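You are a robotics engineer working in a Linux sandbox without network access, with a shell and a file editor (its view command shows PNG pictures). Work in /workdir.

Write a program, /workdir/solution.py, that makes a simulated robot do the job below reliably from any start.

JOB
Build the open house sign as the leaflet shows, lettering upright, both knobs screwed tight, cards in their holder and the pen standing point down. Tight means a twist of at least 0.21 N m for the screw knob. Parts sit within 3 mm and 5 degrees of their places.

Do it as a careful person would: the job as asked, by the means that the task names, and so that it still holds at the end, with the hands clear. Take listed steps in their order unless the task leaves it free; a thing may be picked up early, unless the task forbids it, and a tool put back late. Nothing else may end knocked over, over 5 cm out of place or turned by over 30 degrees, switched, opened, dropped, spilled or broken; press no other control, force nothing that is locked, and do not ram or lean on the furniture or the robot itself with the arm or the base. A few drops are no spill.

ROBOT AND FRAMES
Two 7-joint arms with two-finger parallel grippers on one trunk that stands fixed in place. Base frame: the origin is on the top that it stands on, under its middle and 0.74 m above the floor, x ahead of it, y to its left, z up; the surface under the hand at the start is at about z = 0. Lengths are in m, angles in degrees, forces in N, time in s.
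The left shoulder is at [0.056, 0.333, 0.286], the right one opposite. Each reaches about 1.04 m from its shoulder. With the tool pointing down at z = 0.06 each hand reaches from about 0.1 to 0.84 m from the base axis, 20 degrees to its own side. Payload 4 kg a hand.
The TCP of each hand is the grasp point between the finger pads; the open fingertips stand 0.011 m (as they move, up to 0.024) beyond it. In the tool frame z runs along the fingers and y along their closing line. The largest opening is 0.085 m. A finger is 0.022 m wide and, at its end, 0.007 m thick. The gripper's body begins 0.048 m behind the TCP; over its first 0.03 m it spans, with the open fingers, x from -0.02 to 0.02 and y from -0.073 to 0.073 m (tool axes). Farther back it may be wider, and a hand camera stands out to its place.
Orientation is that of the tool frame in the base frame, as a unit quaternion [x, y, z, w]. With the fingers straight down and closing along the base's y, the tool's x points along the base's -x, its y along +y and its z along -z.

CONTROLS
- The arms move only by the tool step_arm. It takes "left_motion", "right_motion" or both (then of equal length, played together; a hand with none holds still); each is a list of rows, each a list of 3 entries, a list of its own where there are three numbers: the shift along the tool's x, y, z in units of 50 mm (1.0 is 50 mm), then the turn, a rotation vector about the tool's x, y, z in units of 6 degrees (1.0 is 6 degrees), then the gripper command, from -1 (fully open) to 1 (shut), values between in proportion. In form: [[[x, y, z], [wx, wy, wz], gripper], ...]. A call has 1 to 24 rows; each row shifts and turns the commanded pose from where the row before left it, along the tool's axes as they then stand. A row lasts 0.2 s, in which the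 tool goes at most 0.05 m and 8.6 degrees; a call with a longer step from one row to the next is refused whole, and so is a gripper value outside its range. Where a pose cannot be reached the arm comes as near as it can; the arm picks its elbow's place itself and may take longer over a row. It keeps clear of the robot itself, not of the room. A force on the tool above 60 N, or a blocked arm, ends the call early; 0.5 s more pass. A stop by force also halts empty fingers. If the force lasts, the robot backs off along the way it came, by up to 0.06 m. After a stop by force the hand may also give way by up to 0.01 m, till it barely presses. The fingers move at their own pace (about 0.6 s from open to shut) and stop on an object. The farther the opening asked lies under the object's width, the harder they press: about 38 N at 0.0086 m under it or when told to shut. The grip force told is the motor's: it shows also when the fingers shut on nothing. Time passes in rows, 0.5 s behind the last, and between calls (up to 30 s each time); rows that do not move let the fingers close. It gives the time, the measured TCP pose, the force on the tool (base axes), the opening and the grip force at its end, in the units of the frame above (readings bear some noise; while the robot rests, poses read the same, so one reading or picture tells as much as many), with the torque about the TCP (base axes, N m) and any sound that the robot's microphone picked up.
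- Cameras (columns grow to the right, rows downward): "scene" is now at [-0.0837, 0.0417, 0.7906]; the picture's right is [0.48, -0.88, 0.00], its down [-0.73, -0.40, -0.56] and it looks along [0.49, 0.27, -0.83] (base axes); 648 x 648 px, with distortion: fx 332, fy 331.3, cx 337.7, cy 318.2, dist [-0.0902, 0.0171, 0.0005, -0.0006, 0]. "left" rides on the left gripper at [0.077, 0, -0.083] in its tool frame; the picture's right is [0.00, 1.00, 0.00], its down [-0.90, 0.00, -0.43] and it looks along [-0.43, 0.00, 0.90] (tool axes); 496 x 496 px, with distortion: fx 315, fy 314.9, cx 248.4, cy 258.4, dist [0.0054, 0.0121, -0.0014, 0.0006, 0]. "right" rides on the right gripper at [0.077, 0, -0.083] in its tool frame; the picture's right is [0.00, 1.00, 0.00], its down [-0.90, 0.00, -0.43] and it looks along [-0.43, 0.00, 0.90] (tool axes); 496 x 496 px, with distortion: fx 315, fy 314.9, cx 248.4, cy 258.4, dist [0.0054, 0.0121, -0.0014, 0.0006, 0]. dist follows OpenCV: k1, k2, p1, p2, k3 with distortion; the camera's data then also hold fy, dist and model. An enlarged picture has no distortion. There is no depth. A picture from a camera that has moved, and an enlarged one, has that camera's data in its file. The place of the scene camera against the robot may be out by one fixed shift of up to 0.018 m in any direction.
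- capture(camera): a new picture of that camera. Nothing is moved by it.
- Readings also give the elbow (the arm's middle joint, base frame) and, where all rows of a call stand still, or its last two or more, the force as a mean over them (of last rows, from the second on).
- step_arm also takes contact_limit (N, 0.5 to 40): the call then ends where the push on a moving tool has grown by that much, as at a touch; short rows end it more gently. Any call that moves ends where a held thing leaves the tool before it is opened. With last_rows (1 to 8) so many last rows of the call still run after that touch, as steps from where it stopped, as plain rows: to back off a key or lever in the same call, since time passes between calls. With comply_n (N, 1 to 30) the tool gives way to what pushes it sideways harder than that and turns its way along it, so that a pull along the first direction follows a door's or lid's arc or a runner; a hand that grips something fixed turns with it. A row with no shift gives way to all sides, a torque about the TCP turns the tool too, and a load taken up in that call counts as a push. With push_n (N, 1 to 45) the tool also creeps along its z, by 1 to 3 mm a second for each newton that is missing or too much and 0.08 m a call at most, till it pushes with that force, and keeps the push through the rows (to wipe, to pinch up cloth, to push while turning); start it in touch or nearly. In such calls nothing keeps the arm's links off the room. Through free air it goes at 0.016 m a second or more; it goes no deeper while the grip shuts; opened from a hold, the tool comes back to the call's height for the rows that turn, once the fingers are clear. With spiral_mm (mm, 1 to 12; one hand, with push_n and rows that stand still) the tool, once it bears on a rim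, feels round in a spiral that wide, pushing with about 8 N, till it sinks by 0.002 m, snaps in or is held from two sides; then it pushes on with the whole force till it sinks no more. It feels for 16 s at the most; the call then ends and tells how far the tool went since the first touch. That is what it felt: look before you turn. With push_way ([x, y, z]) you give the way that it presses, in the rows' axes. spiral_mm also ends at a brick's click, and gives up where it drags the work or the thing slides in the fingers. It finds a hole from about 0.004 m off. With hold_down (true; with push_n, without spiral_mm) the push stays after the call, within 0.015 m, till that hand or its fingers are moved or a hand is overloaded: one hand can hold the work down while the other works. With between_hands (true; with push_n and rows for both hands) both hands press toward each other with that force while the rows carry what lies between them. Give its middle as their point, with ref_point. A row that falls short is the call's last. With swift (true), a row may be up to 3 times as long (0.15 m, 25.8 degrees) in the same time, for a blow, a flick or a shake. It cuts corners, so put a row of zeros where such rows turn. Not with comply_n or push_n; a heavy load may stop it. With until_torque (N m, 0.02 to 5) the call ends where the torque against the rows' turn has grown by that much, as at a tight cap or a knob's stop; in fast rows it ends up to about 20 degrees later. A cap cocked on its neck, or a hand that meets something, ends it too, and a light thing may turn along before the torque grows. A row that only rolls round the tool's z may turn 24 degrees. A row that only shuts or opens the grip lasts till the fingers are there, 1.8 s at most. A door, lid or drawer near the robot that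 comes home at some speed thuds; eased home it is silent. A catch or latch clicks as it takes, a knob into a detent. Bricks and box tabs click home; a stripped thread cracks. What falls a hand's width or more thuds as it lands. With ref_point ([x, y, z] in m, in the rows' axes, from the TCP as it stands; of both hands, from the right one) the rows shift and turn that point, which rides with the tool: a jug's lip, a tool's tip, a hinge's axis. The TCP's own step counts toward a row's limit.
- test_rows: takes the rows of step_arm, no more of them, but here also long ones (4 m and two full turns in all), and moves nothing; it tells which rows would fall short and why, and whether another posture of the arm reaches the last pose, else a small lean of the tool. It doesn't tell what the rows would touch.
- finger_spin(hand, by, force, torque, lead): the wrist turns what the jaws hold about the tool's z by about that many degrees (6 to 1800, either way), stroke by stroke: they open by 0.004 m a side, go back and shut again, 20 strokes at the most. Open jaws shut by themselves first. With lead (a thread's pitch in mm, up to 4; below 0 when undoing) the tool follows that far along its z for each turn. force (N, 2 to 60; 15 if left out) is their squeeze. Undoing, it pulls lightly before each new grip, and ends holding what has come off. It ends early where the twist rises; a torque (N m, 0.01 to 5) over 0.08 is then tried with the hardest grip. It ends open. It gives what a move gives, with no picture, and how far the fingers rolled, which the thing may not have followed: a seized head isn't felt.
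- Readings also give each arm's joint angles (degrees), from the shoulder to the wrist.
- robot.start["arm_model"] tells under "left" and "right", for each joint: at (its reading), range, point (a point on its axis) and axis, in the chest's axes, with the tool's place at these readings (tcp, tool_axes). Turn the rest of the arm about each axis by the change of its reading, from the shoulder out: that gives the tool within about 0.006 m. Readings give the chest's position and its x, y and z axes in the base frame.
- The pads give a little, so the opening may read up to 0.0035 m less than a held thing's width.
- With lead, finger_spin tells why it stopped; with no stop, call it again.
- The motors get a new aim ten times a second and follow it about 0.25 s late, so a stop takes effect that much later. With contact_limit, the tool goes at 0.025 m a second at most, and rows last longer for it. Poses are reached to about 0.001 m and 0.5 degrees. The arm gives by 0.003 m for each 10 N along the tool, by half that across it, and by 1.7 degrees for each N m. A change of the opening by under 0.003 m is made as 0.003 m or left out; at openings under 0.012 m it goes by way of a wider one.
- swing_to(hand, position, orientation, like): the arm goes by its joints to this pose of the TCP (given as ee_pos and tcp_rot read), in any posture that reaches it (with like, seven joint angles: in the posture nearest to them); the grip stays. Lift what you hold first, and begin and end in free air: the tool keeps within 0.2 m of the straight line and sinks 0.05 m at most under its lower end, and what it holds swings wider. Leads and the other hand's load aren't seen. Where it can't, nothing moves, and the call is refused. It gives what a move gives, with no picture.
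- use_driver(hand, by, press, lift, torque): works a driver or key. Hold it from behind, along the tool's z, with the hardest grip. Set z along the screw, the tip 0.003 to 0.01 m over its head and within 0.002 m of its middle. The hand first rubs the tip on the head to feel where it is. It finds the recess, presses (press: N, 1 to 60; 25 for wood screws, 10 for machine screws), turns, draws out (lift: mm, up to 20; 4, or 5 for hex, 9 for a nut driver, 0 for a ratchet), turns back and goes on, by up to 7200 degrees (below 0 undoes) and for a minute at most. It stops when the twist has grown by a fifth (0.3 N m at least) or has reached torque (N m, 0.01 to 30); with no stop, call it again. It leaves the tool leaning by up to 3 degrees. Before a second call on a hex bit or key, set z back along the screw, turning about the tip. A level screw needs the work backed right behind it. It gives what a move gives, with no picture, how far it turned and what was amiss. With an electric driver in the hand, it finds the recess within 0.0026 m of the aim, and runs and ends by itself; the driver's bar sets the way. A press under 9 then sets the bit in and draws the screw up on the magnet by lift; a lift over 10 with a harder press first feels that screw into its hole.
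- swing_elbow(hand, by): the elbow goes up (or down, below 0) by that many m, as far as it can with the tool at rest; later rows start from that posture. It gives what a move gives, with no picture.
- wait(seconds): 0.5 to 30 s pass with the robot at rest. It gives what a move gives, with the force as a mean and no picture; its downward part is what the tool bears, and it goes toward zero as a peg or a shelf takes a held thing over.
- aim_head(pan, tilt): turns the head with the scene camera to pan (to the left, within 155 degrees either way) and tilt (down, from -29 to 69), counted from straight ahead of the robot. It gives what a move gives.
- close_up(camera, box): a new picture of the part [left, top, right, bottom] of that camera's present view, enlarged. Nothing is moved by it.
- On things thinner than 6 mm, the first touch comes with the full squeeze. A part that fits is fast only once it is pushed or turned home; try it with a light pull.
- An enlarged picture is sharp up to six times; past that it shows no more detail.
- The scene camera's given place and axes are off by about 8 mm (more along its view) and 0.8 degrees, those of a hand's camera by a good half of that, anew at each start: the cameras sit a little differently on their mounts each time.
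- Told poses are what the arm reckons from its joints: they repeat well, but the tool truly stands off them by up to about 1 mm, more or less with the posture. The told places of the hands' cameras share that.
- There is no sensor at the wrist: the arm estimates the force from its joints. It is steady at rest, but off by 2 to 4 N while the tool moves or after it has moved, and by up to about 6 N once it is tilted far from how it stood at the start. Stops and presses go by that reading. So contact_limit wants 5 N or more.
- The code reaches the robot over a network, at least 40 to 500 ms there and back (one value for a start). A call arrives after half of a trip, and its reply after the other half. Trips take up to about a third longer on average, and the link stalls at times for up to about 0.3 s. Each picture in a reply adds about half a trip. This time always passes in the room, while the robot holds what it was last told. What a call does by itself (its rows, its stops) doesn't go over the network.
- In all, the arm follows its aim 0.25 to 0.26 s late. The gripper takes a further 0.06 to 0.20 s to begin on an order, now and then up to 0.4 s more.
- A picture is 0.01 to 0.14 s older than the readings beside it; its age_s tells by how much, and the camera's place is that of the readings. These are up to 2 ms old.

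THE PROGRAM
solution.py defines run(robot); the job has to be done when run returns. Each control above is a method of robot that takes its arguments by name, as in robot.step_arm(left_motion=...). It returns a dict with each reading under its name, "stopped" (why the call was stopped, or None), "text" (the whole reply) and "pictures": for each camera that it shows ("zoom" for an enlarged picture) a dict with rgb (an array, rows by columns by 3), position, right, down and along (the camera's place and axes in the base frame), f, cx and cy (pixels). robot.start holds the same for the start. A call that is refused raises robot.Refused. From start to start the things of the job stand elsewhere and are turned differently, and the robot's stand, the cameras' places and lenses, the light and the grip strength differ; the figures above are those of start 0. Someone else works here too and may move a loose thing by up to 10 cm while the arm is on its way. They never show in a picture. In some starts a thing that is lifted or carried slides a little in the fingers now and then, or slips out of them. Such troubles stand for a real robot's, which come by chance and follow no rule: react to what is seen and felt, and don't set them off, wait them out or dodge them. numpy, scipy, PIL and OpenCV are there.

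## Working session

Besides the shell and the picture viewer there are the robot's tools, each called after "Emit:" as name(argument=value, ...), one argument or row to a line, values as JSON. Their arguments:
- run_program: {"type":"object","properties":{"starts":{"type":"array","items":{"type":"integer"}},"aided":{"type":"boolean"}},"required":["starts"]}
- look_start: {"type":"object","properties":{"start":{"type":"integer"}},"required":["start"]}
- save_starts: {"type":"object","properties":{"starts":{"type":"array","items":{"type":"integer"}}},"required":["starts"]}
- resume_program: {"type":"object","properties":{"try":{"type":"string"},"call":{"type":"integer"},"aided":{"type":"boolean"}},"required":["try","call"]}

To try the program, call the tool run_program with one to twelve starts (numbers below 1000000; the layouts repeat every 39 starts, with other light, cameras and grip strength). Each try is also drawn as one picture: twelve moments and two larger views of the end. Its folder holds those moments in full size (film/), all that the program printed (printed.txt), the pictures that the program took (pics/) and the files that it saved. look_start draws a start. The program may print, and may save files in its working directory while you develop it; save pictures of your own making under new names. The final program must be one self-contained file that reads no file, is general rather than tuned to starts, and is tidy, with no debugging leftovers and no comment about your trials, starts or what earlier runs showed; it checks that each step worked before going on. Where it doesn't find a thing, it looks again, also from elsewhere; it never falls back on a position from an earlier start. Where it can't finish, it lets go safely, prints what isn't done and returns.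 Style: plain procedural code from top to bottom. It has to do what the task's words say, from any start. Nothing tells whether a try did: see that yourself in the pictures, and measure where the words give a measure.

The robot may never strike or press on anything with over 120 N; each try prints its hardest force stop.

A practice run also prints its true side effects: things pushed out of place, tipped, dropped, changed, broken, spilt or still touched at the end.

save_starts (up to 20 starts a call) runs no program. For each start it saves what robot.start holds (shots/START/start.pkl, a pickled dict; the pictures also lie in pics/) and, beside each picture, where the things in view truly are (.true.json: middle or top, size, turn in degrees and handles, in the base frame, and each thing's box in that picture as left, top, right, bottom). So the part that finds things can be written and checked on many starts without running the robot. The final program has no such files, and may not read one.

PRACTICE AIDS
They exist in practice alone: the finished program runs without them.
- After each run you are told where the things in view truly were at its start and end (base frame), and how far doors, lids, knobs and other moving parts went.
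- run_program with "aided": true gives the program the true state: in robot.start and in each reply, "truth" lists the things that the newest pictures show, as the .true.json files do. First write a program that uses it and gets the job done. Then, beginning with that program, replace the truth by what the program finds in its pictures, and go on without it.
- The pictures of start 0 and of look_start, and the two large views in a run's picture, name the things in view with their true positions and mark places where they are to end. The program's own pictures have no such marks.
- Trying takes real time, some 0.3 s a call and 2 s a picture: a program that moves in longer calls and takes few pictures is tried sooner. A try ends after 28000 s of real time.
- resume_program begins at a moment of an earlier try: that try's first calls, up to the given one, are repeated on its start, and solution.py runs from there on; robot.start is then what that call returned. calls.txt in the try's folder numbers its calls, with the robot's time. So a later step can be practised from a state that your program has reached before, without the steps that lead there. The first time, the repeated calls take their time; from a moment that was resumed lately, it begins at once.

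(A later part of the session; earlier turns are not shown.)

```bash
cd /workdir && sed -n 1,290p src/i_job.py
```

```text
# ---------------------------------------------------------------- looking closely

LOOSE = ('first knob', 'second knob', 'holder', 'cards')


def camera_over(spot, height, yaw):
    """The tool's pose with the camera looking straight down at a spot."""
    return frame([*spot[:2], height]) @ turn(Z, yaw) @ DOWN @ turn(Z, 90) @ inv(MOUNT)


def view_of(target, distance, yaw, slant=0):
    """An easy, clear pose of the tool from which the camera looks at a point, turned and slanted about as asked."""
    options = grid(steps(-180, 165, 15), steps(-40, 40, 10))
    overhead = camera_over(target + 0.12 * distance * X, target[2] + distance, 0)
    tools = np.array([about(target, turn(Z, a) @ turn(Y, b)) @ overhead for a, b in options])
    costs = strain(tools) + (wrap(options[:, 0] - yaw) / 30) ** 2 + ((options[:, 1] - slant) / 15) ** 2
    costs += 20 * hidden(target + 0.015 * Z, (tools @ MOUNT)[:, :3, 3], obstacles())
    costs[clearance(tools, carried_balls(), obstacles()) < 0.025] = np.inf
    if costs.min() == np.inf:
        raise Trouble('there is no place to look from')
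    return tools[np.argmin(costs)]


def look_from(tool, points=None):
    travel(tool)
    settle()
    return look('left', points)


def look_around(round_number):
    """Pictures of the whole work area in front of the left arm; each round from other places."""
    turn_by, radius = [(0, 0.36), (20, 0.3), (-20, 0.42)][round_number % 3]
    views = []
    for bearing, yaw in ((-50, 90), (3, 180), (50, -90)):
        spot = SHOULDER + apply(turn(Z, bearing + turn_by), (radius + 0.04 * (bearing != 3)) * X)
        views.append(look_from(camera_over(spot, 0.55, yaw + turn_by)))
    return views


def calibrate_hand_camera():
    """Finds the mat, the base and the camera's true place on the hand. Gives the pictures of the whole work area."""
    for round_number in range(3):
        lenses['left'] = dict(error=np.eye(4), doubt=0.005, tint=None)
        things['mat']['pose'] = things['base']['pose'] = None
        views = look_around(round_number)
        if not spot('mat', views, SHOULDER + 0.3 * X, 0.3):
            continue
        lenses['left']['tint'] = mat_tint(views)
        by_tint = [dict(view, image=view['tint'][..., :2].copy(), faint=0.1) for view in views]
        calibrate('left', by_tint, ['mat'], 0.007, 0.03, 0.007)
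        if (spot('base', views, things['mat']['pose'][:3, 3], 0.35)
                and calibrate('left', views, ['mat', 'base'], 0.003, 0.005, 0.003) > 0.6):
            return views
    raise Trouble('the mat and the base were not found')


def calibrate_head_camera():
    """Finds the head camera's true place from the mat and the base, with the arm out of its way.

    Gives its picture of the whole work area, and closer ones of the mat's thirds."""
    thirds = [apply(things['mat']['pose'], grid([-0.14, 0.14], [y - 0.12, y + 0.12], [0, 0.1])) for y in (-0.24, 0, 0.24)]
    for bearing in (90, 70, 50):
        lenses['scene'] = dict(error=np.eye(4), doubt=0.015, tint=None)
        travel(camera_over(SHOULDER + apply(turn(Z, bearing), 0.42 * X), 0.55, bearing - 140))
        settle()
        views = [look('scene', body_points('mat'), 0.12)] + [look('scene', points, 0.03) for points in thirds]
        lenses['scene']['tint'] = mat_tint(views[:1])
        if calibrate_from_afar(views[2]) and calibrate('scene', views, ['mat', 'base'], 0.015, 0.008, 0) > 0.5:
            lenses['scene']['doubt'] = 0.002
            return views
    raise Trouble('the head camera does not show the base')


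def survey():
    """Finds the mat, the base, the cameras' true places, the parts and whatever else stands about."""
    far = calibrate_hand_camera()
    whole, *thirds = calibrate_head_camera()
    for name in list(things)[2:]:
        spot(name, far + [whole], things['mat']['pose'][:3, 3], 0.5)
        note_rack(name)
    near = [look_from(view_of(things['base']['pose'][:3, 3], 0.25, yaw, slant), body_points('base'))
            for yaw, slant in ((-90, -10), (180, -30), (90, 0))]
    calibrate('left', near + far, ['base'], 0.003, 0.004, 0.003)
    calibrate('left', near + far, ['mat', 'base'], 0.002, 0.001, 0.002)
    lenses['left']['doubt'] = 0.0015
    standing = ['base'] + [name for name in things if things[name]['rack']]
    for sigma, reach in ((0.008, 0.006), (0.004, 0.002)):
        calibrate('scene', near + far + thirds, standing, sigma, reach, 0.003)
    for name in list(things)[:1:-1]:
        if things[name]['pose'] is None or name in LOOSE:
            locate(name)
    clutter[:] = find_clutter(far)


def note_rack(name):
    """A part that stands upright and was never moved stands in its rack, if its kind has one."""
    thing = things[name]
    if thing['kind']['rack'] and not thing['moved'] and thing['pose'] is not None and thing['pose'][2, 2] > 0.99:
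        if len(thing['kind']['bare']) and thing['pose'][:3, 0] @ things['base']['pose'][:3, 0] < 0:
            thing['pose'] = thing['pose'] @ turn(Z, 180)
        thing['rack'] = placed(thing['pose'], thing['kind']['rack'])
        sunk = max(S[2, 3] + half[2] for S, half in thing['rack']) - body_points(name)[:, 2].min()
        thing['homes'] = [make_place(thing['pose'] @ stand, sunk, give=3) for stand in thing['kind']['stands']]


def look_at(name, distance, aside):
    """Goes to where the camera has a good view of a thing, as far as its place is known."""
    at = apply(things[name]['pose'], things[name]['kind']['middle'])
    travel(view_of(at, distance + norm(things[name]['kind']['outline'][1]), heading(at - SHOULDER) + 180 + aside, -25))


def locate(name):
    """Measures a thing from two sides. If it is not where it was thought to be, looks round there, then everywhere."""
    thing, shunned = things[name], []
    move([raised(hand['aim'], 0.1)], pace=0.03)
    for attempt in range(6):
        if thing['pose'] is not None:
            side = 40 * np.sign(wrap(heading(hand['aim'][:3, 0]) - heading(thing['pose'][:3, 3] - SHOULDER)))
            look_at(name, 0.22, side)
            settle()
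            first = look('left', body_points(name), 0.04)
            look_at(name, 0.22, -side)
            if inspect(name, [first]):
                return
            at = apply(thing['pose'], thing['kind']['middle'])
            shunned = [solid(at - 0.03, at + 0.03)] * (attempt in (2, 4))
        if attempt == 0 and thing['pose'] is not None:
            look_at(name, 0.4, 0)
            spot(name, both_views(at[None], 0.25), at, 0.2)
        elif attempt < 5:
            views = look_around(attempt) + [look('scene', body_points('mat'), 0.12)]
            spot(name, views, things['mat']['pose'][:3, 3], 0.55, shunned)
    raise Trouble('the %s was not found' % name)


def both_views(points, margin):
    settle()
    return [look(camera, points, margin) for camera in ('left', 'scene')]


def convincing(found):
    return found['share'] > 0.5 and found['share'] + found['paint'] > 0.85


def inspect(name, earlier=()):
    """Measures a thing with both cameras from where the hand is now. Tells whether it was seen."""
    thing = things[name]
    views = [*earlier, *both_views(body_points(name), 0.012 if thing['sure'] else 0.04)]
    found = judge(name, [thing['pose']], views)
    if not thing['sure'] or found['share'] < 0.7 or not convincing(found):
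        other = judge(name, candidates(name, views), views)
        found = other if other['score'] > found['score'] + 0.06 * thing['sure'] else found
    thing['sure'] = convincing(found)
    if thing['sure']:
        thing['pose'] = found['pose']
        note_rack(name)
    return thing['sure']


def confirm(name):
    """Checks with the hand's camera that a thing is still where it was measured, and trims that place."""
    thing = things[name]
    settle()
    found = fit_thing(name, thing['pose'], [look('left', body_points(name))], [0.001, 0.001, 0, 0, 0, 1], 0.003)
    thing['sure'] = convincing(found)
    if thing['sure']:
        thing['pose'] = found['pose']
    return thing['sure']


def measure_load(hosts=()):
    """Measures how the part sits in the fingers. Gives the shift and turn by which its hosts look to be off."""
    name, within = hand['load']
    thing = things[name]
    thing['pose'] = hand['aim'] @ within
    views = both_views(np.vstack([body_points(name), body_points(name) - 0.03 * Z * bool(hosts)]), 0.015)
    check_load()
    tool, sigma = views[0]['told'] @ inv(MOUNT), [0.002, 0.0004, 0.002, 0.4, 2, 0.4]
    thing['pose'] = tool @ within
    found = fit_thing(name, thing['pose'], views, sigma, 0.003, tool, hosts)
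    if found['share'] < 0.7:
        pads, pitch = tool @ frame(0.012 * Z), min(np.degrees(0.004 / thing['kind']['outline'][1].max()), 10)
        thing['pose'] = tool @ thing['gripped']
        for slips in (grid([-0.006, 0, 0.006], [0], [0, 0.006, 0.012], [0], [-20, -10, 0, 10, 20], [0]),
                      grid([-0.003, 0, 0.003], [0], [-0.003, 0, 0.003], [0], [-pitch, 0, pitch], [0])):
            guesses = [pads @ nudge(slip) @ inv(pads) @ thing['pose'] for slip in slips]
            thing['pose'] = best_fit(name, guesses, views, sigma, 0.004, tool)['pose']
        other = fit_thing(name, thing['pose'], views, sigma, 0.002, tool, hosts)
        found = other if other['score'] > found['score'] + 0.08 else found
    if hosts:
        slides = [found['pose'] @ frame(slide) for slide in thing['kind']['slides'] if 0 < norm(slide) < 0.013]
        other = fit_thing(name, best_fit(name, slides, views, sigma, 0.002, tool)['pose'], views, sigma, 0.002, tool, hosts)
        found = other if other['score'] > found['score'] + 0.04 and other['found'] > found['found'] else found
    if found['share'] > 0.4:
        hand['load'] = name, inv(tool) @ found['pose']
    thing['pose'] = tool @ hand['load'][1]
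    if found['amiss'] > 0.7:
        raise Trouble('the %s is not where it was' % ' or the '.join(hosts))
    if not hosts:
        return np.eye(4)
    spots = np.array([things[host]['pose'][:3, 3] for host in hosts])
    lines = [each[-1] - each[0] for each in (spots, spots + found['shifts'])]
    return shifted(about(spots.mean(0), turn(Z, heading(lines[1]) - heading(lines[0]))), found['shifts'].mean(0))


# ---------------------------------------------------------------- taking and placing

TWIST, PITCH = 0.29, 1.25  # N m, mm
KNOB_GRIP = 0.033
WIDTH_DOUBT = 0.0035
FEELS = 0.0012 * np.array([0 * X, 0 * X, X, -X, Y, -Y, X + Y, -X - Y, X - Y, Y - X, 2 * X, -2 * X])


def still_held():
    return grip_width() > 0.4 * things[hand['load'][0]]['width']


def check_load():
    if not still_held():
        raise Trouble('the %s has slipped out of the fingers' % hand['load'][0])


def hover_over(name, tool, width):
    """The tool's pose raised until the fingers are well above a part."""
    lowest = apply(tool, balls_at(width)[:, :3])[:, 2].min()
    return shifted(tool, Z * (body_points(name)[:, 2].max() + 0.028 - lowest))


def approach(name, goals):
    """Goes over a part and measures it from there. Gives the plan for gripping it."""
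    onward, seen = {}, False
    for _ in range(6):
        plan = plan_move(name, goals, onward)
        clear = backed_off(plan['tool'], plan['start']['way'][-1])
        hover = backed_off(clear, max(hover_over(name, clear, plan['width'])[2, 3] - clear[2, 3], 0) * Z)
        off = offset(inv(hand['aim']) @ hover)
        hand['opening'] = plan['opening']
        if seen and norm(off[:3]) < 0.025 and norm(off[3:]) < 16:
            move([hover])
            return plan
        travel(hover)
        seen = confirm(name) or inspect(name)
        if not seen:
            locate(name)
    raise Trouble('the %s could not be measured' % name)


def take(name, goals):
    """Grips a part and lifts it. Gives the place where it is to go."""
    thing, plan = things[name], approach(name, goals)
    way = [backed_off(plan['tool'], shift) for shift in plan['start']['way']]
    hand['way out'] = way[1:]
    move(way[:0:-1])
    follow(way[:1], contact_limit=10)
    if norm(hand['aim'][:3, 3] - plan['tool'][:3, 3]) > 0.002:
        raise Trouble('the fingers met something on the way to the ' + name)
    thing.update(width=plan['width'], moved=True, gripped=inv(plan['tool']) @ plan['start']['pose'])
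    if not -WIDTH_DOUBT < set_opening(0) - plan['width'] < WIDTH_DOUBT + 0.008 * plan['askew']:
        set_opening(plan['opening'])
        raise Trouble('the %s is not rightly between the fingers' % name)
    hand['load'] = name, thing['gripped']
    move(way[1:], pace=0.015)
    hand['way out'] = []
    return plan['place']


def drag_clear(name):
    """Presses the shut fingers on a part that they cannot get round, and draws it to where it has more room."""
    thing, (tool, shift) = things[name], plan_drag(name)
    planned, hand['opening'] = thing['pose'], 0
    travel(shifted(tool, 0.05 * Z))
    if not (confirm(name) or inspect(name)) or norm(apply(thing['pose'] - planned, thing['kind']['middle'])) > 0.006:
        raise Trouble('the %s is not where it was' % name)
    hand['way out'] = [hand['aim']]
    lower_by_touch()
    follow([shifted(hand['aim'], shift)], pace=0.006, push_n=6, push_way=(-hand['aim'][2, :3]).tolist())
    thing.update(pose=shifted(thing['pose'], shift), moved=True, sure=False, drags=thing['drags'] + 1)
    hand['aim'], hand['way out'] = tool_pose(), []
    move([shifted(hand['aim'], 0.06 * Z)], pace=0.02)


def holding_at(pose):
    return pose @ inv(hand['load'][1])


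def lower_into(place, seat, feel):
    """Lines the part up just over its seat, aside by feel (in the tool's axes), and lowers it.

    Gives how far short of the seat it stopped; the whole entry if one of its ends was held back."""
```

```bash
cd /workdir && sed -n 290,568p src/i_job.py
```

```text
    Gives how far short of the seat it stopped; the whole entry if one of its ends was held back."""
    entry, seat = place['entry'], shifted(seat, hand['aim'][:3, :3] @ feel * [1, 1, 0])
    above = holding_at(shifted(seat, (entry + 0.004) * Z))
    height = max(hand['aim'][2, 3], above[2, 3] + 0.002)
    move([raised(hand['aim'], height), raised(above, height), above], pace=0.01)
    settle()
    seat = shifted(seat, np.clip(above[:3, 3] - tool_pose()[:3, 3], -0.002, 0.002) * [1, 1, 0])
    before = hand['load'][1]
    for left in [entry - 0.036, -0.003] if entry > 0.04 else [-0.003]:
        stopped = follow([shifted(seat, left * Z) @ inv(before)], contact_limit=7)
        check_load()
        if len(place['hosts']) > 1 or place['hosts'] and norm((seat - holding_at(seat))[:2, 3]) > 0.025:
            measure_load()
            if norm(offset(inv(before) @ hand['load'][1])[3:]) > 2.5:
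                return entry
        if stopped:
            break
    return (tool_pose() @ before)[2, 3] - seat[2, 3]


def start_on_thread(name, place, seat):
    """Feels the top of the stud, seeks the spot where the knob sinks below that, and gives it a first twist."""
    top = lower_into(place, seat, 0.0045 * Y)
    if abs(top - place['entry']) > 0.004 or not any(lower_into(place, seat, feel) < top - 0.0011 for feel in FEELS):
        raise Trouble('the %s does not catch its stud' % name)
    follow([about(apply(hand['aim'], hand['load'][1][:3, 3]), turn(Z, -20)) @ hand['aim']], push_n=5)
    hand['aim'] = tool_pose()


def lower_by_touch():
    lowest = apply(hand['aim'], balls_at(grip_width())[:, :3])[:, 2].min()
    follow([shifted(hand['aim'], -lowest * Z)], contact_limit=6)


def put(name, place):
    """Carries the part to a place, lines it up and lowers it until it is seated, or has started on its thread."""
    way, entry = place['way'], place['entry']
    travel(holding_at(shifted(place['pose'], way[-1] + 0.015 * Z * (not entry))))
    hand['way out'] = [holding_at(shifted(place['pose'], shift)) for shift in way[1:]]
    if len(way) > 2:
        move(hand['way out'][:1], pace=0.015)
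    for feel, share in zip(FEELS, steps(0.3, 0.6, 0.06)):
        correction, seat = measure_load(place['hosts']), leaning_place(place)
        if seat is None:
            if entry:
                raise Trouble('the %s has slid too far in the fingers' % name)
            return lower_by_touch()
        if place['axial']:
            return start_on_thread(name, place, correction @ seat)
        if lower_into(place, correction @ seat, feel) < np.clip(share * entry, 0.0022, 0.006) or not entry:
            return
        move([raised(hand['aim'], holding_at(shifted(seat, way[1]))[2, 3])], pace=0.015)
    raise Trouble('the %s does not go in' % name)


def release():
    name, within = hand['load']
    things[name].update(pose=tool_pose() @ within, sure=True)
    set_opening(max(things[name]['width'], grip_width()) + RELEASE_PLAY)
    hand['load'] = None


def withdraw(name, way=(0 * Z,)):
    """Takes the open fingers off a part, along a place's way."""
    path = [shifted(hand['aim'], shift) for shift in way]
    top = hover_over(name, path[-1], things[name]['width'])[2, 3]
    hand['way out'] = path + [raised(path[-1], top)]
    move(hand['way out'], pace=0.02)
    hand['way out'] = []


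def set_down(name):
    """Puts the held part back in its rack, or on a free spot."""
    thing = things[name]
    place = place_for_load(thing['homes']) or place_for_load(resting_places(name, thing['kind']['rests']))
    if place is None:
        raise Trouble('the %s cannot be put down as it is held' % name)
    put(name, place)
    release()
    withdraw(name, place['way'])
    inspect(name)


def on_stud(name, goals):
    pose = things[name]['pose']
    offs = [pose[:3, 3] - goal['pose'][:3, 3] for goal in goals if goal['axial']]
    return pose[2, 2] > 0.98 and any(norm(off[:2]) < 0.004 and -0.003 < off[2] < 0.0115 for off in offs)


def screw_tight(name):
    """Grips a knob that stands on its stud from straight above, and turns it until it holds the twist twice running."""
    thing = things[name]
    tools = frame(thing['pose'][:3, 3] + KNOB_GRIP * Z) @ turn(Z, heading(hand['aim'][:3, 0])) @ np.array(ALL_ROUND) @ DOWN
    tool = tools[np.argmin(strain(tools) + norm(tools[:, :3, 0] - hand['aim'][:3, 0]))]
    hand['opening'] = thing['width'] + PICK_PLAY
    if norm(tool[:3, 3] - hand['aim'][:3, 3]) > 0.02:
        travel(hover_over(name, tool, thing['width']))
    hand['way out'] = [hover_over(name, tool, thing['width'])]
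    if follow([tool], contact_limit=10):
        raise Trouble('the fingers met something on the way to the ' + name)
    reached = False
    for _ in range(8):
        spun = hand['robot'].finger_spin(hand='left', by=90 if reached else 1800, force=15, torque=TWIST, lead=PITCH)
        hand['readings'] = spun
        sunk, hand['aim'] = hand['aim'][2, 3] - tool_pose()[2, 3], tool_pose()
        thing['pose'][2, 3] = hand['aim'][2, 3] - KNOB_GRIP
        before, reached = reached, 'torque asked' in (spun['stopped'] or '')
        if before and reached:
            thing['tight'] = True
            return
        if spun['fingers rolled'] > 600 and sunk < 0.0008:
            break
    raise Trouble('the %s does not get tight' % name)


def in_place(name, goals):
    """Whether a part sits at one of the goals, and is tight if it is screwed on."""
    thing, kind, pose = things[name], things[name]['kind'], things[name]['pose']
    for goal in (goal for goal in goals if not goal['cost']):
        for twin in kind['twins']:
            there = goal['pose'] @ twin
            turned = angle(pose[:3, 2], there[:3, 2]) if kind['twins'] is ALL_ROUND else norm(offset(inv(there) @ pose)[3:])
            if norm(apply(pose, kind['middle']) - apply(there, kind['middle'])) < 0.0028 and turned < 4.5:
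                return thing['tight'] or not goal['axial']
    return False


def recover(name):
    """After a trouble: notes a part that is lost or a grasp that failed, and gets the hand back out into free air."""
    settle()
    hand['aim'] = tool_pose()
    thing, grasps = things[name], things[name]['kind']['grasps']
    if hand['load'] and not still_held():
        thing['pose'] = hand['aim'] @ hand['load'][1]
        thing['pose'][2, 3] -= body_points(name)[:, 2].min() - MAT_TOP
        hand['load'] = None
    elif thing['grasp']:
        thing['doubts'] += 3.0 * (norm((grasps - grasps[thing['grasp']]).reshape(-1, 16)) < 0.3)
    thing.update(sure=False, grasp=[])
    ahead = [pose for pose in hand['way out'] if pose[2, 3] > hand['aim'][2, 3]]
    hand['way out'] = []
    if ahead:
        follow([raised(hand['aim'], ahead[0][2, 3])] + ahead[1:], pace=0.015, contact_limit=15)


def find_sign_again():
    """Looks whether the base is still where it was; if not, finds it anew, with all that is built on it."""
    before = things['base']['pose']
    look_at('base', 0.26, 0)
    views = both_views(body_points('base'), 0.06)
    if fit_thing('base', before, views, [0.0005, 0.0005, 0, 0, 0, 0.2], 0.001)['share'] > 0.55:
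        return
    if not spot('base', views, before[:3, 3], 0.12) or calibrate('left', views[:1], ['base'], 0, 0.003, 0.003) < 0.55:
        things['base']['pose'] = before
    for thing in things.values():
        if thing['done']:
            thing['pose'] = things['base']['pose'] @ inv(before) @ thing['pose']


def advance(name, goals):
    """Takes a part one step toward its goals: out of a corner, to a rest, to a goal, or down its stud."""
    if not on_stud(name, goals):
        try:
            place = take(name, goals)
        except NoGrip:
            if things[name]['drags'] == 3:
                raise
            return drag_clear(name)
        put(name, place_for_load([place]) or place)
        release()
        if not place['axial']:
            return withdraw(name, place['way'])
    screw_tight(name)
    withdraw(name)


def bring(name, goals_of, done):
    """Brings a part to one of its goals, by way of rests if need be, until it is seen to be done."""
    last_trouble = None
    for _ in range(12):
        try:
            if hand['load']:
                set_down(name)
                find_sign_again()
            if not things[name]['sure']:
                locate(name)
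            goals = things[name]['goals'] = goals_of(name)
            if done(name, goals):
                return
            advance(name, goals)
            inspect(name)
        except Trouble as trouble:
            recover(name)
            if isinstance(trouble, NoGrip) and isinstance(last_trouble, NoGrip):
                raise
            print('%s; trying again' % trouble)
            last_trouble = trouble
    raise Trouble('the %s is not in its place' % name)


def give_up():
    """Puts down whatever the hand still holds: properly if it can, else straight down until it touches."""
    name = hand['load'][0]
    try:
        set_down(name)
    except Trouble:
        recover(name)
    if hand['load']:
        lower_by_touch()
        release()


# ---------------------------------------------------------------- the job

ORDER = ['first post', 'second post', 'green strip', 'red panel', 'blue strip', 'rail',
         'first knob', 'second knob', 'holder', 'cards', 'pen']


def goals_for(name):
    """Where a part belongs, going by the parts that are already in the sign."""
    base = things['base']['pose']
    posts = ('first post', 'second post')
    if name in posts:
        seats = [base @ frame([POST_X, -POST_Y, 0]), base @ frame([POST_X, POST_Y, 0]) @ turn(Z, 180)]
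        other = things[posts[name == posts[0]]]['pose']
        return [make_place(seat, 0.018, ['base'], give=2) for seat in seats if norm(seat[:3, 3] - other[:3, 3]) > 0.02]
    tops = [apply(things[post]['pose'], POST_HEIGHT * Z) for post in posts]
    if name.endswith('knob'):
        other = things['second knob' if name == 'first knob' else 'first knob']['pose']
        return [make_place(frame([*top[:2], base[2, 3] + POST_HEIGHT + 0.01]), 0.009, [post], give=2, axial=True)
                for post, top in zip(posts, tops) if norm(top - other[:3, 3]) > 0.03]
    if name == 'pen':
        return [make_place(base @ frame(PEN_HOLE), 0.018, ['base'], give=2)]
    if name in ('holder', 'cards'):
        seat, aside = base @ frame(RECESS), -0.02 * base[:3, 0]
        if name == 'holder':
            leaning = seat @ frame([0.0005, 0, 0.0018]) @ turn(Y, -8)
            return [make_place(pose, 0.007, ['base'], aside, cost, 3) for pose, cost in ((seat, 0), (leaning, 0.5))]
        seat = frame([*apply(things['holder']['pose'], 0.028 * Z)[:2], seat[2, 3] + 0.004], base[:3, :3])
        return [make_place(seat @ turn(Y, -lean), 0.024, ['holder'], aside, 0.2 * lean ** 2, 3) for lean in (0, 2.5, 5)]
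    height = {'green strip': 0, 'red panel': 0.03, 'blue strip': 0.116, 'rail': POST_HEIGHT}[name]
    line = (tops[1] - tops[0]) * np.sign((tops[1] - tops[0]) @ base[:3, 1])
    seat = frame([*np.mean(tops, 0)[:2], base[2, 3] + height]) @ turn(Z, heading(line) - 90)
    return [make_place(seat, STUD_TOP - height, posts, give=1.2 if name == 'red panel' else 2.5)]


def stand_knobs_up():
    """Stands the knobs on their feet while there is still room to get at them from the side."""
    for name in ('first knob', 'second knob'):
        try:
            bring(name, lambda knob: resting_places(knob, UPRIGHT), lambda knob, _: things[knob]['pose'][2, 2] > 0.98)
        except NoGrip:
            print('The %s is left lying until there is more room.' % name)


def build():
    for name in ORDER:
        if not things[name]['done']:
            bring(name, goals_for, in_place)
            things[name]['done'] = True


def run(robot):
    hand.update(robot=robot, readings=robot.start, opening=WIDEST, load=None)
    hand['aim'], hand['way out'] = tool_pose(), []
    for name, kind in make_kit().items():
        things[name] = dict(kind=kind, pose=None, rack=[], homes=[], goals=[], grasp=[], doubts=0.0, drags=0,
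                            sure=False, moved=False, tight=False, done=False)
    try:
        park_right_arm()
        move([raised(hand['aim'], 0.42)])
        survey()
        stand_knobs_up()
        build()
    except Trouble as trouble:
        print('Stopped: %s. Not in place: %s.' % (trouble, ', '.join(name for name in ORDER if not things[name]['done'])))
    if hand['load']:
        give_up()
    follow([lifted(hand['aim'], 0.38)], contact_limit=20)
```

```bash
cd /workdir && cat src/d_parts.py src/b_fit.py
```

```text
# ---------------------------------------------------------------- the parts of the kit
# Each part's frame has z up and y along the sign, as the part stands in the finished sign.

MAT_TOP, ROOM_ROUND_MAT = 0.008, 0.225
POST_X, POST_Y, POST_HEIGHT, STUD_TOP = 0.035, 0.098, 0.148, 0.167
RECESS, PEN_HOLE = (-0.03, 0.04, -0.007), (-0.03, -0.075, -0.018)
KNOB_SHAPE = [(0.0109, 0), (0.0109, 0.0124), (0.0147, 0.016), (0.0147, 0.028), (0.0102, 0.0344), (0.005, 0.0369)]
PEN_SHAPE = [(0.0035, 0), (0.0055, 0.003), (0.0055, 0.028), (0.0055, 0.12), (0.004, 0.128)]
UPRIGHT, ON_FACE, ON_END = [np.eye(4)], [turn(Y, 90)], [turn(X, 90)]
HALF_TURNS = [np.eye(4), turn(Z, 180)]
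ALL_ROUND = [turn(Z, a) for a in range(0, 360, 15)]
SKEWS = [0, 7, -7, 15, -15, 24, -24, 34, -34, 45, -45]
BLOCK_SKEWS = [(a, 0, 0.0007 * abs(a), 0.035 - 0.0005 * abs(a) if a else 1) for a in SKEWS]


def grid(*axes):
    return np.stack(np.meshgrid(*axes, indexing='ij'), -1).reshape(-1, len(axes))


def steps(first, last, step):
    return np.linspace(first, last, int(np.ceil((last - first) / step - 1e-6)) + 1)


def skeleton(solids, spacing):
    """Points along the edges of solids."""
    points = []
    for S, half in solids:
        inner = grid(*(steps(-h, h, spacing) for h in half))
        points.append(apply(S, inner[(np.abs(inner) > half - 1e-9).sum(1) >= 2]))
    return np.vstack(points)


def face_points(S, half):
    """Points well within the faces of a solid."""
    shares = grid(*[[-1, -0.7, -0.25, 0.25, 0.7, 1]] * 3)
    return apply(S, shares[(np.abs(shares) == 1).sum(1) == 1] * half)


def ways_to_grip(lo, hi, axis, points, leans, enough, seats=((0, 0, 0),)):
    """Tool poses that close across one axis of the box lo..hi, with one of its points at one of the tool's seats.

    Gives the poses, their widths, and their pad areas on the box as a share of what is enough."""
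    lo, hi, across = np.array(lo), np.array(hi), np.eye(3)[axis]
    way = -Z if axis < 2 else X
    square = frame(R=np.c_[np.cross(across, way), across, way])
    attitudes = [turn(across, a) @ square @ flip @ inv(frame(seat)) for a in leans for flip in HALF_TURNS for seat in seats]
    poses = np.array([shifted(T, p + across * ((lo + hi) / 2 - p)) for p in points for T in attitudes])
    width = hi[axis] - lo[axis]
    pad = grid(steps(-0.01, 0.01, 0.002), [0], fingertip(width) - steps(0.001, 0.037, 0.002))
    spots = pad @ poses[:, :3, :3].transpose(0, 2, 1) + poses[:, None, :3, 3]
    hold = ((spots > lo) & (spots < hi)).all(2).sum(1) * 4e-6 / enough
    return poses[hold > 0.6], np.full((hold > 0.6).sum(), width), hold[hold > 0.6]


def make_kind(colour, hull, edges=None, cores=None, outline=None, grips=(), **more):
    """All that is known of a kind of part.

    hull: boxes that hold it, the main one first; cores: boxes within it; outline: the box that it looks like;
    twins: turns that leave it the same; lookalikes: turns that leave its outline nearly the same;
    lies: how it may be found; rests: how it may be put down; rack: the boxes of the rack that it comes in;
    stands: how it may be put in that rack; bare: spots between its letters that would be on letters upside down;
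    marks: spots of another colour; lumps: its convex pieces; bias: how much upright poses are favoured;
    mouth: the edges by which other parts are lined up with it; sharpness: the share of its edges that can show;
    slides: shifts after which some of its edges lie on others;
    skews: how far closing fingers may turn and tip it, how much wider they open for that, how far off its middle."""
    hull = [solid(*box) for box in hull]
    kind = dict(colour=colour, hull=hull, middle=hull[0][0][:3, 3], skin=skeleton(hull, 0.016),
                cores=hull if cores is None else [solid(*box) for box in cores],
                outline=solid(*outline) if outline else hull[0],
                edges=np.vstack(edges or [box_edges(S[:3, 3] - half, S[:3, 3] + half) for S, half in hull]),
                twins=UPRIGHT, lookalikes=UPRIGHT, lies=UPRIGHT, rests=[], rack=[], marks=[], lumps=[],
                stands=UPRIGHT, bare=[], bias=0.0, sharpness=1.0, skews=[(0, 0, 0, 1)])
    half = kind['outline'][1]
    slides = np.outer(np.arange(0.004, max(0.45 * half.max(), 0.007), 0.004), np.eye(3)[np.argmax(half)])
    kind.update({'mouth': kind['edges'], 'slides': [0 * X, *slides, *-slides], **more})
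    kind['paint'] = [(colour, face_points(*kind['outline']))] + kind['marks']
    if grips:
        poses, widths, holds = (np.concatenate(each) for each in zip(*(ways_to_grip(*grip) for grip in grips)))
        fits = clearance(poses, balls_at(widths + 0.007), hull, -1) > 0.002
        poses, widths, holds = poses[fits], widths[fits], holds[fits]
        sights = (kind['skin'] - (poses @ MOUNT)[:, None, :3, 3]) @ (poses @ MOUNT)[:, :3, :3]
        unseen = (sights[..., 1] < -0.77 * sights[..., 2]).any(1)
        aside = norm((poses[:, :3, 3] + 0.006 * poses[:, :3, 2] - kind['middle'])[:, :2])
        kind.update(grasps=poses, widths=widths, asides=aside,
                    costs=12 * np.maximum(1 - holds, 0) ** 2 + 1.5 * unseen + (aside / 0.035) ** 2)
    return kind


def base_kind():
    body = [-0.065, -0.125, -0.026], [0.065, 0.125, 0]
    holes = [rectangle(POST_X, y, 0.0073, 0.0073) for y in (-POST_Y, POST_Y)]
    holes += [circle(*PEN_HOLE[:2], 0.006), rectangle(*RECESS[:2], 0.014, 0.051)]
    (near, right), _, (far, left), _ = holes[-1]
    cores = [(body[0], [0.065, 0.125, RECESS[2]]), (body[0], [near, 0.125, 0]), (body[0], [0.065, right, 0]),
             ([far, -0.125, -0.026], body[1]), ([-0.065, left, -0.026], body[1])]
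    return make_kind('walnut', [body], [box_edges(*body)] + [rim_edges(hole, 0) for hole in holes], cores,
                     lookalikes=HALF_TURNS)


def leaflet_kind():
    kind = make_kind('white', [([-0.001, -0.21, 0], [0.001, 0.21, 0.31])], lies=[turn(Y, 31)])
    prop = solid([-0.001, -0.21, -0.27], [0.001, 0.21, 0], frame([0, 0, 0.31]) @ turn(Y, -38))
    kind['hull'] = kind['hull'] + [prop]
    kind['skin'] = skeleton(kind['hull'], 0.05)
    return kind


def post_kind():
    body = [-0.01, -0.01, 0], [0.01, 0.01, POST_HEIGHT]
    tenon = [-0.007, -0.007, -0.018], [0.007, 0.007, 0]
    stud = [-0.004, -0.004, POST_HEIGHT], [0.004, 0.004, STUD_TOP]
    box = box_edges(*body)
    notched = (box[:, [1, 2, 4, 5]] == [0.01, POST_HEIGHT] * 2).all(1)
    notch = [(-0.01, 0.01), (-0.005, 0.01), (-0.005, 0.004), (0.005, 0.004), (0.005, 0.01), (0.01, 0.01)]
    edges = np.vstack([
        box[~notched], rim_edges(notch, POST_HEIGHT)[:-1], box_edges([-0.007, -0.007, -0.016], tenon[1]),
        unpainted(lathe_edges([(0.004, POST_HEIGHT), (0.004, STUD_TOP - 0.002), (0.003, STUD_TOP)], [2], 16)),
        [np.r_[x, 0.01, 0, x, 0.01, POST_HEIGHT - 0.01, Y, Y, 0, 0] for x in (-0.0036, 0.0036)]])
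    points = grid([0], [0], [0.13, 0.115, 0.1, 0.085])
    return make_kind('white', [body, tenon, stud], [edges],
                     [body, ([-0.0028, -0.0028, POST_HEIGHT], [0.0028, 0.0028, STUD_TOP - 0.0005])],
                     grips=[(*body, axis, points, range(-90, 91, 15), 5e-4) for axis in (0, 1)],
                     lookalikes=ALL_ROUND[::2], lies=[frame(0.002 * Z)] + ON_FACE, rests=ON_FACE,
                     stands=ALL_ROUND[::6], mouth=edges[edges[:, [2, 5]].min(1) >= POST_HEIGHT],
                     rack=[solid([-0.014, -0.014, -0.018], [0.014, 0.014, 0])])


def panel_kind(colour, height, sunk, bare):
    """A panel goes in by its faces. One that has fallen flat is taken by its edges and stood on end in its rack."""
    body = [-0.003, -0.093, 0], [0.003, 0.093, height]
    points = grid([0], steps(-0.024, 0.024, 0.006), height + steps(-0.006, 0.015, 0.003))
    along, steep = steps(-0.072, 0.072, 0.024), np.array([-54, -45, -36, 0, 36, 45, 54])
    grips = [(*body, 0, points, range(-24, 25, 3), 4e-4),
             (*body, 0, grid([0], along, height + np.array([0.002, 0.008, 0.011])), steep, 3e-4),
             (*body, 0, grid([0], along, [-0.002, -0.008, -0.011]), 180 + steep, 3e-4)]
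    if height < WIDEST:
        corners = grid([-0.011, 0.011], [0], [fingertip(height)])
        grips.append((*body, 2, grid([-0.001, 0.001], along, [0]), [*steep, *180 + steep], 1.6e-5, corners))
    on_end = [frame([0, y, 0.093]) @ turn(X, tip) @ facing @ frame(-height / 2 * Z)
              for y in (-0.05, 0, 0.05) for tip in (90, -90) for facing in HALF_TURNS]
    front = np.c_[np.full(len(bare), -0.003), np.array(bare) / 1000]
    return make_kind(colour, [body], grips=grips, lies=UPRIGHT + ON_FACE + ON_END, stands=UPRIGHT + on_end,
                     rests=[turn(Y, 90), turn(Y, -90)], lookalikes=[turn(Y, a) for a in (0, -25, 25, -50, 50)],
                     bare=np.vstack([front, front * [-1, -1, 1]]), rack=[solid([-0.011, -0.1, 0], [0.011, 0.1, sunk])])


def rail_kind():
    body = [-0.011, -0.118, 0], [0.011, 0.118, 0.01]
    holes = [rim_edges(circle(0, y, 0.0049), 0.01) for y in (-POST_Y, POST_Y)]
    points = grid([0], steps(-0.024, 0.024, 0.006), steps(0.006, 0.021, 0.003))
    return make_kind('white', [body], [box_edges(*body)] + holes,
                     grips=[(*body, 0, points, range(-24, 1, 6), 2.2e-4)], twins=HALF_TURNS,
                     lies=[frame(0.012 * Z)] + UPRIGHT, rests=UPRIGHT, lookalikes=[np.eye(4), turn(Y, 90)],
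                     rack=[solid([-0.021, y - 0.006, -0.012], [0.021, y + 0.006, 0]) for y in (-0.059, 0.059)])


def knob_kind():
    band = [-0.015, -0.0025, 0.0155], [0.015, 0.0025, 0.0285]
    seats = grid([-0.005, 0, 0.005], [0], [0.005, 0.009, 0.013, 0.017])
    rings = [np.c_[circle(0, 0, r, 12), np.full(12, z)] for r, z in KNOB_SHAPE]
    return make_kind('brass', [([-0.015, -0.015, 0], [0.015, 0.015, 0.0373])], [lathe_edges(KNOB_SHAPE, [0])],
                     [([-0.0075, -0.0075, 0], [0.0075, 0.0075, 0.034]), ([-0.01, -0.01, 0.016], [0.01, 0.01, 0.028])],
                     ([-0.0105, -0.0105, 0.005], [0.0105, 0.0105, 0.033]),
                     [(*band, 0, [0.022 * Z], steps(-180, 0, 7.5), 5.5e-5, seats),
                      ([-0.004, -0.004, 0], [0.004, 0.004, 0.037], 2, [0 * Z], [0], 9e-5, seats)],
                     twins=ALL_ROUND, rests=UPRIGHT + ON_END, sharpness=0.75,
                     lumps=[np.vstack(rings[:2]), np.vstack(rings[1:])],
                     skews=[(a, tip, 0.0001 * np.hypot(a, tip), 1) for tip in (0, 20, -20) for a in SKEWS])


def block_grips(body):
    """Grips by the faces from above or below, and by the upper and lower edge for a block that lies on a face."""
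    height, along = body[1][2], steps(-0.048, 0.048, 0.008)
    off_face = np.outer([-1, 1], body[1][0] + np.array([0.004, 0.009, 0.011, 0.013])).ravel()
    return [(*body, 0, grid([0], along, steps(height - 0.021, height + 0.009, 0.005)), steps(-75, 0, 7.5), 3.5e-4),
            (*body, 0, grid([0], along[::2], [-0.003, 0.005]), [-150, -135, -120], 3.5e-4),
            (*body, 2, grid(off_face, along, [0]), [-45, -30, 0, 30, 45, 135, 150, 180, 210, 225], 1.7e-4)]


def holder_kind():
    body = [-0.013, -0.05, 0], [0.013, 0.05, 0.028]
    return make_kind('black', [body], [box_edges(*body), rim_edges(rectangle(0, 0, 0.0081, 0.046), 0.028)],
                     grips=block_grips(body), bias=0.1, skews=BLOCK_SKEWS, twins=HALF_TURNS,
                     slides=grid([0, -0.005, 0.005], [0, -0.005, 0.005], [0]), sharpness=0.9,
                     lies=UPRIGHT + ON_END, rests=UPRIGHT + ON_END,
                     lookalikes=[turn(Y, a) for a in (0, -12, 12, -25, 25, 90, 180, 270)])


def cards_kind():
    body = [-0.007, -0.0445, 0], [0.007, 0.0445, 0.051]
    stripe = [np.r_[side * 0.007, -0.0445, 0.047, side * 0.007, 0.0445, 0.047, side * X, side * X, 0, 0]
              for side in (-1, 1)]
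    return make_kind('white or teal', [body], [box_edges(*body), stripe], grips=block_grips(body), twins=HALF_TURNS,
                     skews=BLOCK_SKEWS, lies=UPRIGHT + ON_FACE + ON_END, rests=UPRIGHT + ON_FACE + ON_END,
                     lookalikes=[np.eye(4), turn(Y, 10), turn(Y, -10), turn(X, 180)],
                     marks=[('teal', grid([-0.007, 0.007], steps(-0.04, 0.04, 0.01), [0.049]))])


def pen_kind():
    barrel = [-0.0055, -0.002, 0.03], [0.0055, 0.002, 0.118]
    return make_kind('teal', [([-0.0055, -0.0055, 0], [0.0055, 0.0055, 0.128])],
                     [unpainted(lathe_edges(PEN_SHAPE[:3], [], 24)), lathe_edges(PEN_SHAPE[2:], [2], 24)],
                     [([-0.0038, -0.0038, 0.003], [0.0038, 0.0038, 0.12])],
                     ([-0.004, -0.004, 0.028], [0.004, 0.004, 0.126]),
                     [(*barrel, 0, grid([0], [0], [0.095, 0.11]), steps(-90, 0, 7.5), 9e-5,
                       grid([0], [0], [0.006, 0.014]))],
                     twins=ALL_ROUND, lies=UPRIGHT + ON_END, rests=ON_END, lookalikes=[np.eye(4), turn(X, 180)],
                     rack=[solid([-0.012, -0.012, 0], [0.012, 0.012, 0.022])])


def make_kit():
    """The things of the job, in the order in which they are looked for."""
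    post, knob = post_kind(), knob_kind()
    red = panel_kind('red', 0.086, 0.03, [(-62, 60), (-61, 43), (-43, 43), (5, 59)])
    green = panel_kind('green', 0.03, 0.013, [(-49, 20), (-40, 9), (-4, 15), (-3, 10), (-3, 20), (29, 9), (60, 11)])
    blue = panel_kind('blue', 0.03, 0.013, [(-58, 18), (-54, 10), (-39, 10), (-27, 15), (-24, 20), (-9, 11), (-9, 16)])
    return {'mat': make_kind('grey', [([-0.14, -0.36, 0], [0.14, 0.36, MAT_TOP])]), 'base': base_kind(),
            'leaflet': leaflet_kind(), 'red panel': red, 'green strip': green, 'blue strip': blue,
            'pen': pen_kind(), 'rail': rail_kind(), 'first post': post, 'second post': post,
            'first knob': knob, 'second knob': knob, 'holder': holder_kind(), 'cards': cards_kind()}

# ---------------------------------------------------------------- fitting models to pictures

CROWD = 60  # more points than this on a model in one picture add little: their errors are alike


def project(view, points):
    """Pixels of points given in the camera's frame."""
    return points[..., :2] / np.maximum(points[..., 2:], 1e-3) * view['f'] + view['centre']


def pick(image, uv):
    """The nearest pixels; the rim's for points outside the picture."""
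    at = np.clip(uv + 0.5, 0, np.array(image.shape[1::-1]) - 1).astype(np.int32)
    return image[at[..., 1], at[..., 0]]


def edge_points(view, model, M, screens=(), step=5.0):
    """Points on the edges that show, closer on short ones; M leads into the camera's frame.

    Also gives each point's edge, with 1 in the place for outlines wherever it is one in this view."""
    E = model['edges'].copy()
    eye = np.linalg.inv(M)[:3, 3]
    sight = unit(eye - (E[:, :3] + E[:, 3:6]) / 2)
    facing = np.array([(sight * E[:, 6:9]).sum(1), (sight * E[:, 9:12]).sum(1)])
    outline = facing.prod(0) < 0
    shown = outline | (E[:, 12] == 0) & (facing.min(0) > 0.05)
    E[:, 12] = outline
    E = E[shown & (apply(M, E[:, :3])[:, 2] > 0.02) & (apply(M, E[:, 3:6])[:, 2] > 0.02)]
    length = np.minimum(norm(project(view, apply(M, E[:, :3])) - project(view, apply(M, E[:, 3:6]))), 4000)
    size, square = norm(E[:, :3] - E[:, 3:6]), np.abs(E[:, 6:12]).sum(1) == 2
    length *= np.where(square & (size > 0.005), np.sqrt(size.max(initial=0) / size) ** 0.8, 1)
    ends = np.cumsum(length)
    marks = np.arange(step / 2, ends[-1] if len(ends) else 0, step)
    which = np.searchsorted(ends, marks)
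    E = E[which]
    points = E[:, 3:6] - ((ends[which] - marks) / length[which])[:, None] * (E[:, 3:6] - E[:, :3])
    seen = pick(view['open'], project(view, apply(M, points))) > 0
    points, E = points[seen], E[seen]
    seen = ~hidden(eye, points, model['cores'], -0.0004) & ~hidden(np.zeros(3), apply(M, points), screens, -0.0004)
    return points[seen], E[seen]


def edge_normals(view, M, points, edges):
    """The points' pixels, and the directions across their edges there, which lead out of the thing."""
    uv = project(view, apply(M, points))
    along, out = (project(view, apply(M, points + 1e-4 * unit(way))) - uv
                  for way in (edges[:, 3:6] - edges[:, :3], edges[:, 6:9] + edges[:, 9:12]))
    normal = unit(along)[:, ::-1] * [1, -1]
    return uv, np.where((normal * out).sum(1, keepdims=True) < 0, -normal, normal)


def sample(image, uv):
    uv = uv.astype(np.float32)
    return cv2.remap(image, uv[..., 0], uv[..., 1], cv2.INTER_LINEAR, borderMode=cv2.BORDER_REPLICATE)


def nearest_edges(view, colour, edges, uv, normal, reach, scale):
    """For each point the likeliest edge across it: how far off in pixels, and how clear (0 to 1).

    An edge is likelier with the thing's colour on its inner side and, if it is an outline, not on its outer one."""
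    span = int(np.ceil(reach)) + 2
    steps = np.arange(-span, span + 1)
    line = uv[:, None] + steps[None, :, None] * normal[:, None]
    side = (normal[:, ::-1] * [1, -1])[:, None]
    profile = sum(sample(view['image'], line + k * side) for k in (-2, -1, 0, 1, 2)) / 5
    slope = norm(profile[:, 2:] - profile[:, :-2])
    mid, before, after = slope[:, 1:-1], slope[:, :-2], slope[:, 2:]
    clear = mid ** 2 / (mid ** 2 + view['faint'] ** 2) * ((mid >= before) & (mid > after))
    paint = likeness(view, colour)
    inner = np.maximum(*(sample(paint, line[:, 2:-2] - k * normal[:, None]) for k in (1.5, 3)))
    outer = np.maximum(*(sample(paint, line[:, 2:-2] + k * normal[:, None]) for k in (3, 3 + 0.002 * scale)))
    suits = np.where(edges[:, 12:13] > 0, inner * (1 - 0.65 * outer), np.minimum(inner, outer))
    suits = np.where(edges[:, 13:] > 0, suits + 0.05, 1)
    best = np.argmax(clear * suits * mid ** 0.3 * np.exp(-0.5 * (steps[2:-2] / (0.6 * reach)) ** 2), 1)
    m, b, a, clear, suits = (each[np.arange(len(uv)), best] for each in (mid, before, after, clear, suits))
    fine = np.clip(0.5 * (a - b) / np.maximum(2 * m - a - b, 1e-9), -0.5, 0.5)
    return steps[2:-2][best] + fine, clear * np.minimum(suits / 0.35, 1)


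def fit(jobs, sigma, reach, step=5.0):
    """Finds the numbers x (0 give or take sigma) that lay models on their edges in pictures.

    A job is (view, model, function from x to the model's frame in the camera's, screens in the camera's frame).
    reach is how far off (m) the edges may be at first. Gives x and, for each job, how many edge points it has and found."""
    sigma = np.array(sigma, float)
    x = np.zeros(len(sigma))
    free = np.flatnonzero(sigma)
    tally = np.zeros((len(jobs), 2))
    for narrowing in (1, 0.6, 0.35, 0.2, 0.1, 0.05, 0):
        marks = []
        for k, (view, model, place, screens) in enumerate(jobs):
            M = place(x)
            points, edges = edge_points(view, model, M, screens, step)
            tally[k] = 0
            if len(points) < 4:
                continue
            uv, normal = edge_normals(view, M, points, edges)
            scale = view['f'] / np.median(apply(M, points)[:, 2])
            pixels = np.clip(reach * narrowing * scale, 2.5, 60)
            off, clear = nearest_edges(view, model['colour'], edges, uv, normal, pixels, scale)
            tally[k] = len(off), np.sum(clear * np.exp(-0.5 * (off / max(1.2, 0.0003 * scale)) ** 2))
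            marks.append((view, place, points, uv + off[:, None] * normal, normal, clear / (1 + len(off) / CROWD), pixels))
        for _ in range(3):
            H, g = np.eye(len(free)), -x[free] / sigma[free]
            for view, place, points, goal, normal, clear, pixels in marks:
                M = place(x)
                now = project(view, apply(M, points))
                miss = ((goal - now) * normal).sum(1)
                J = np.zeros((len(points), len(free)))
                for i, k in enumerate(free):
                    moved = place(x + 1e-3 * sigma * (np.arange(len(x)) == k))
                    if not np.array_equal(moved, M):
                        J[:, i] = ((project(view, apply(moved, points)) - now) * normal).sum(1) * 1e3
                weight = clear / (1 + (miss / (0.3 * pixels)) ** 2) ** 2 / (0.6 * pixels) ** 2
                H += J.T @ (weight[:, None] * J)
                g += J.T @ (weight * miss)
            x[free] += np.linalg.solve(H, g) * sigma[free]
    return x, tally
```

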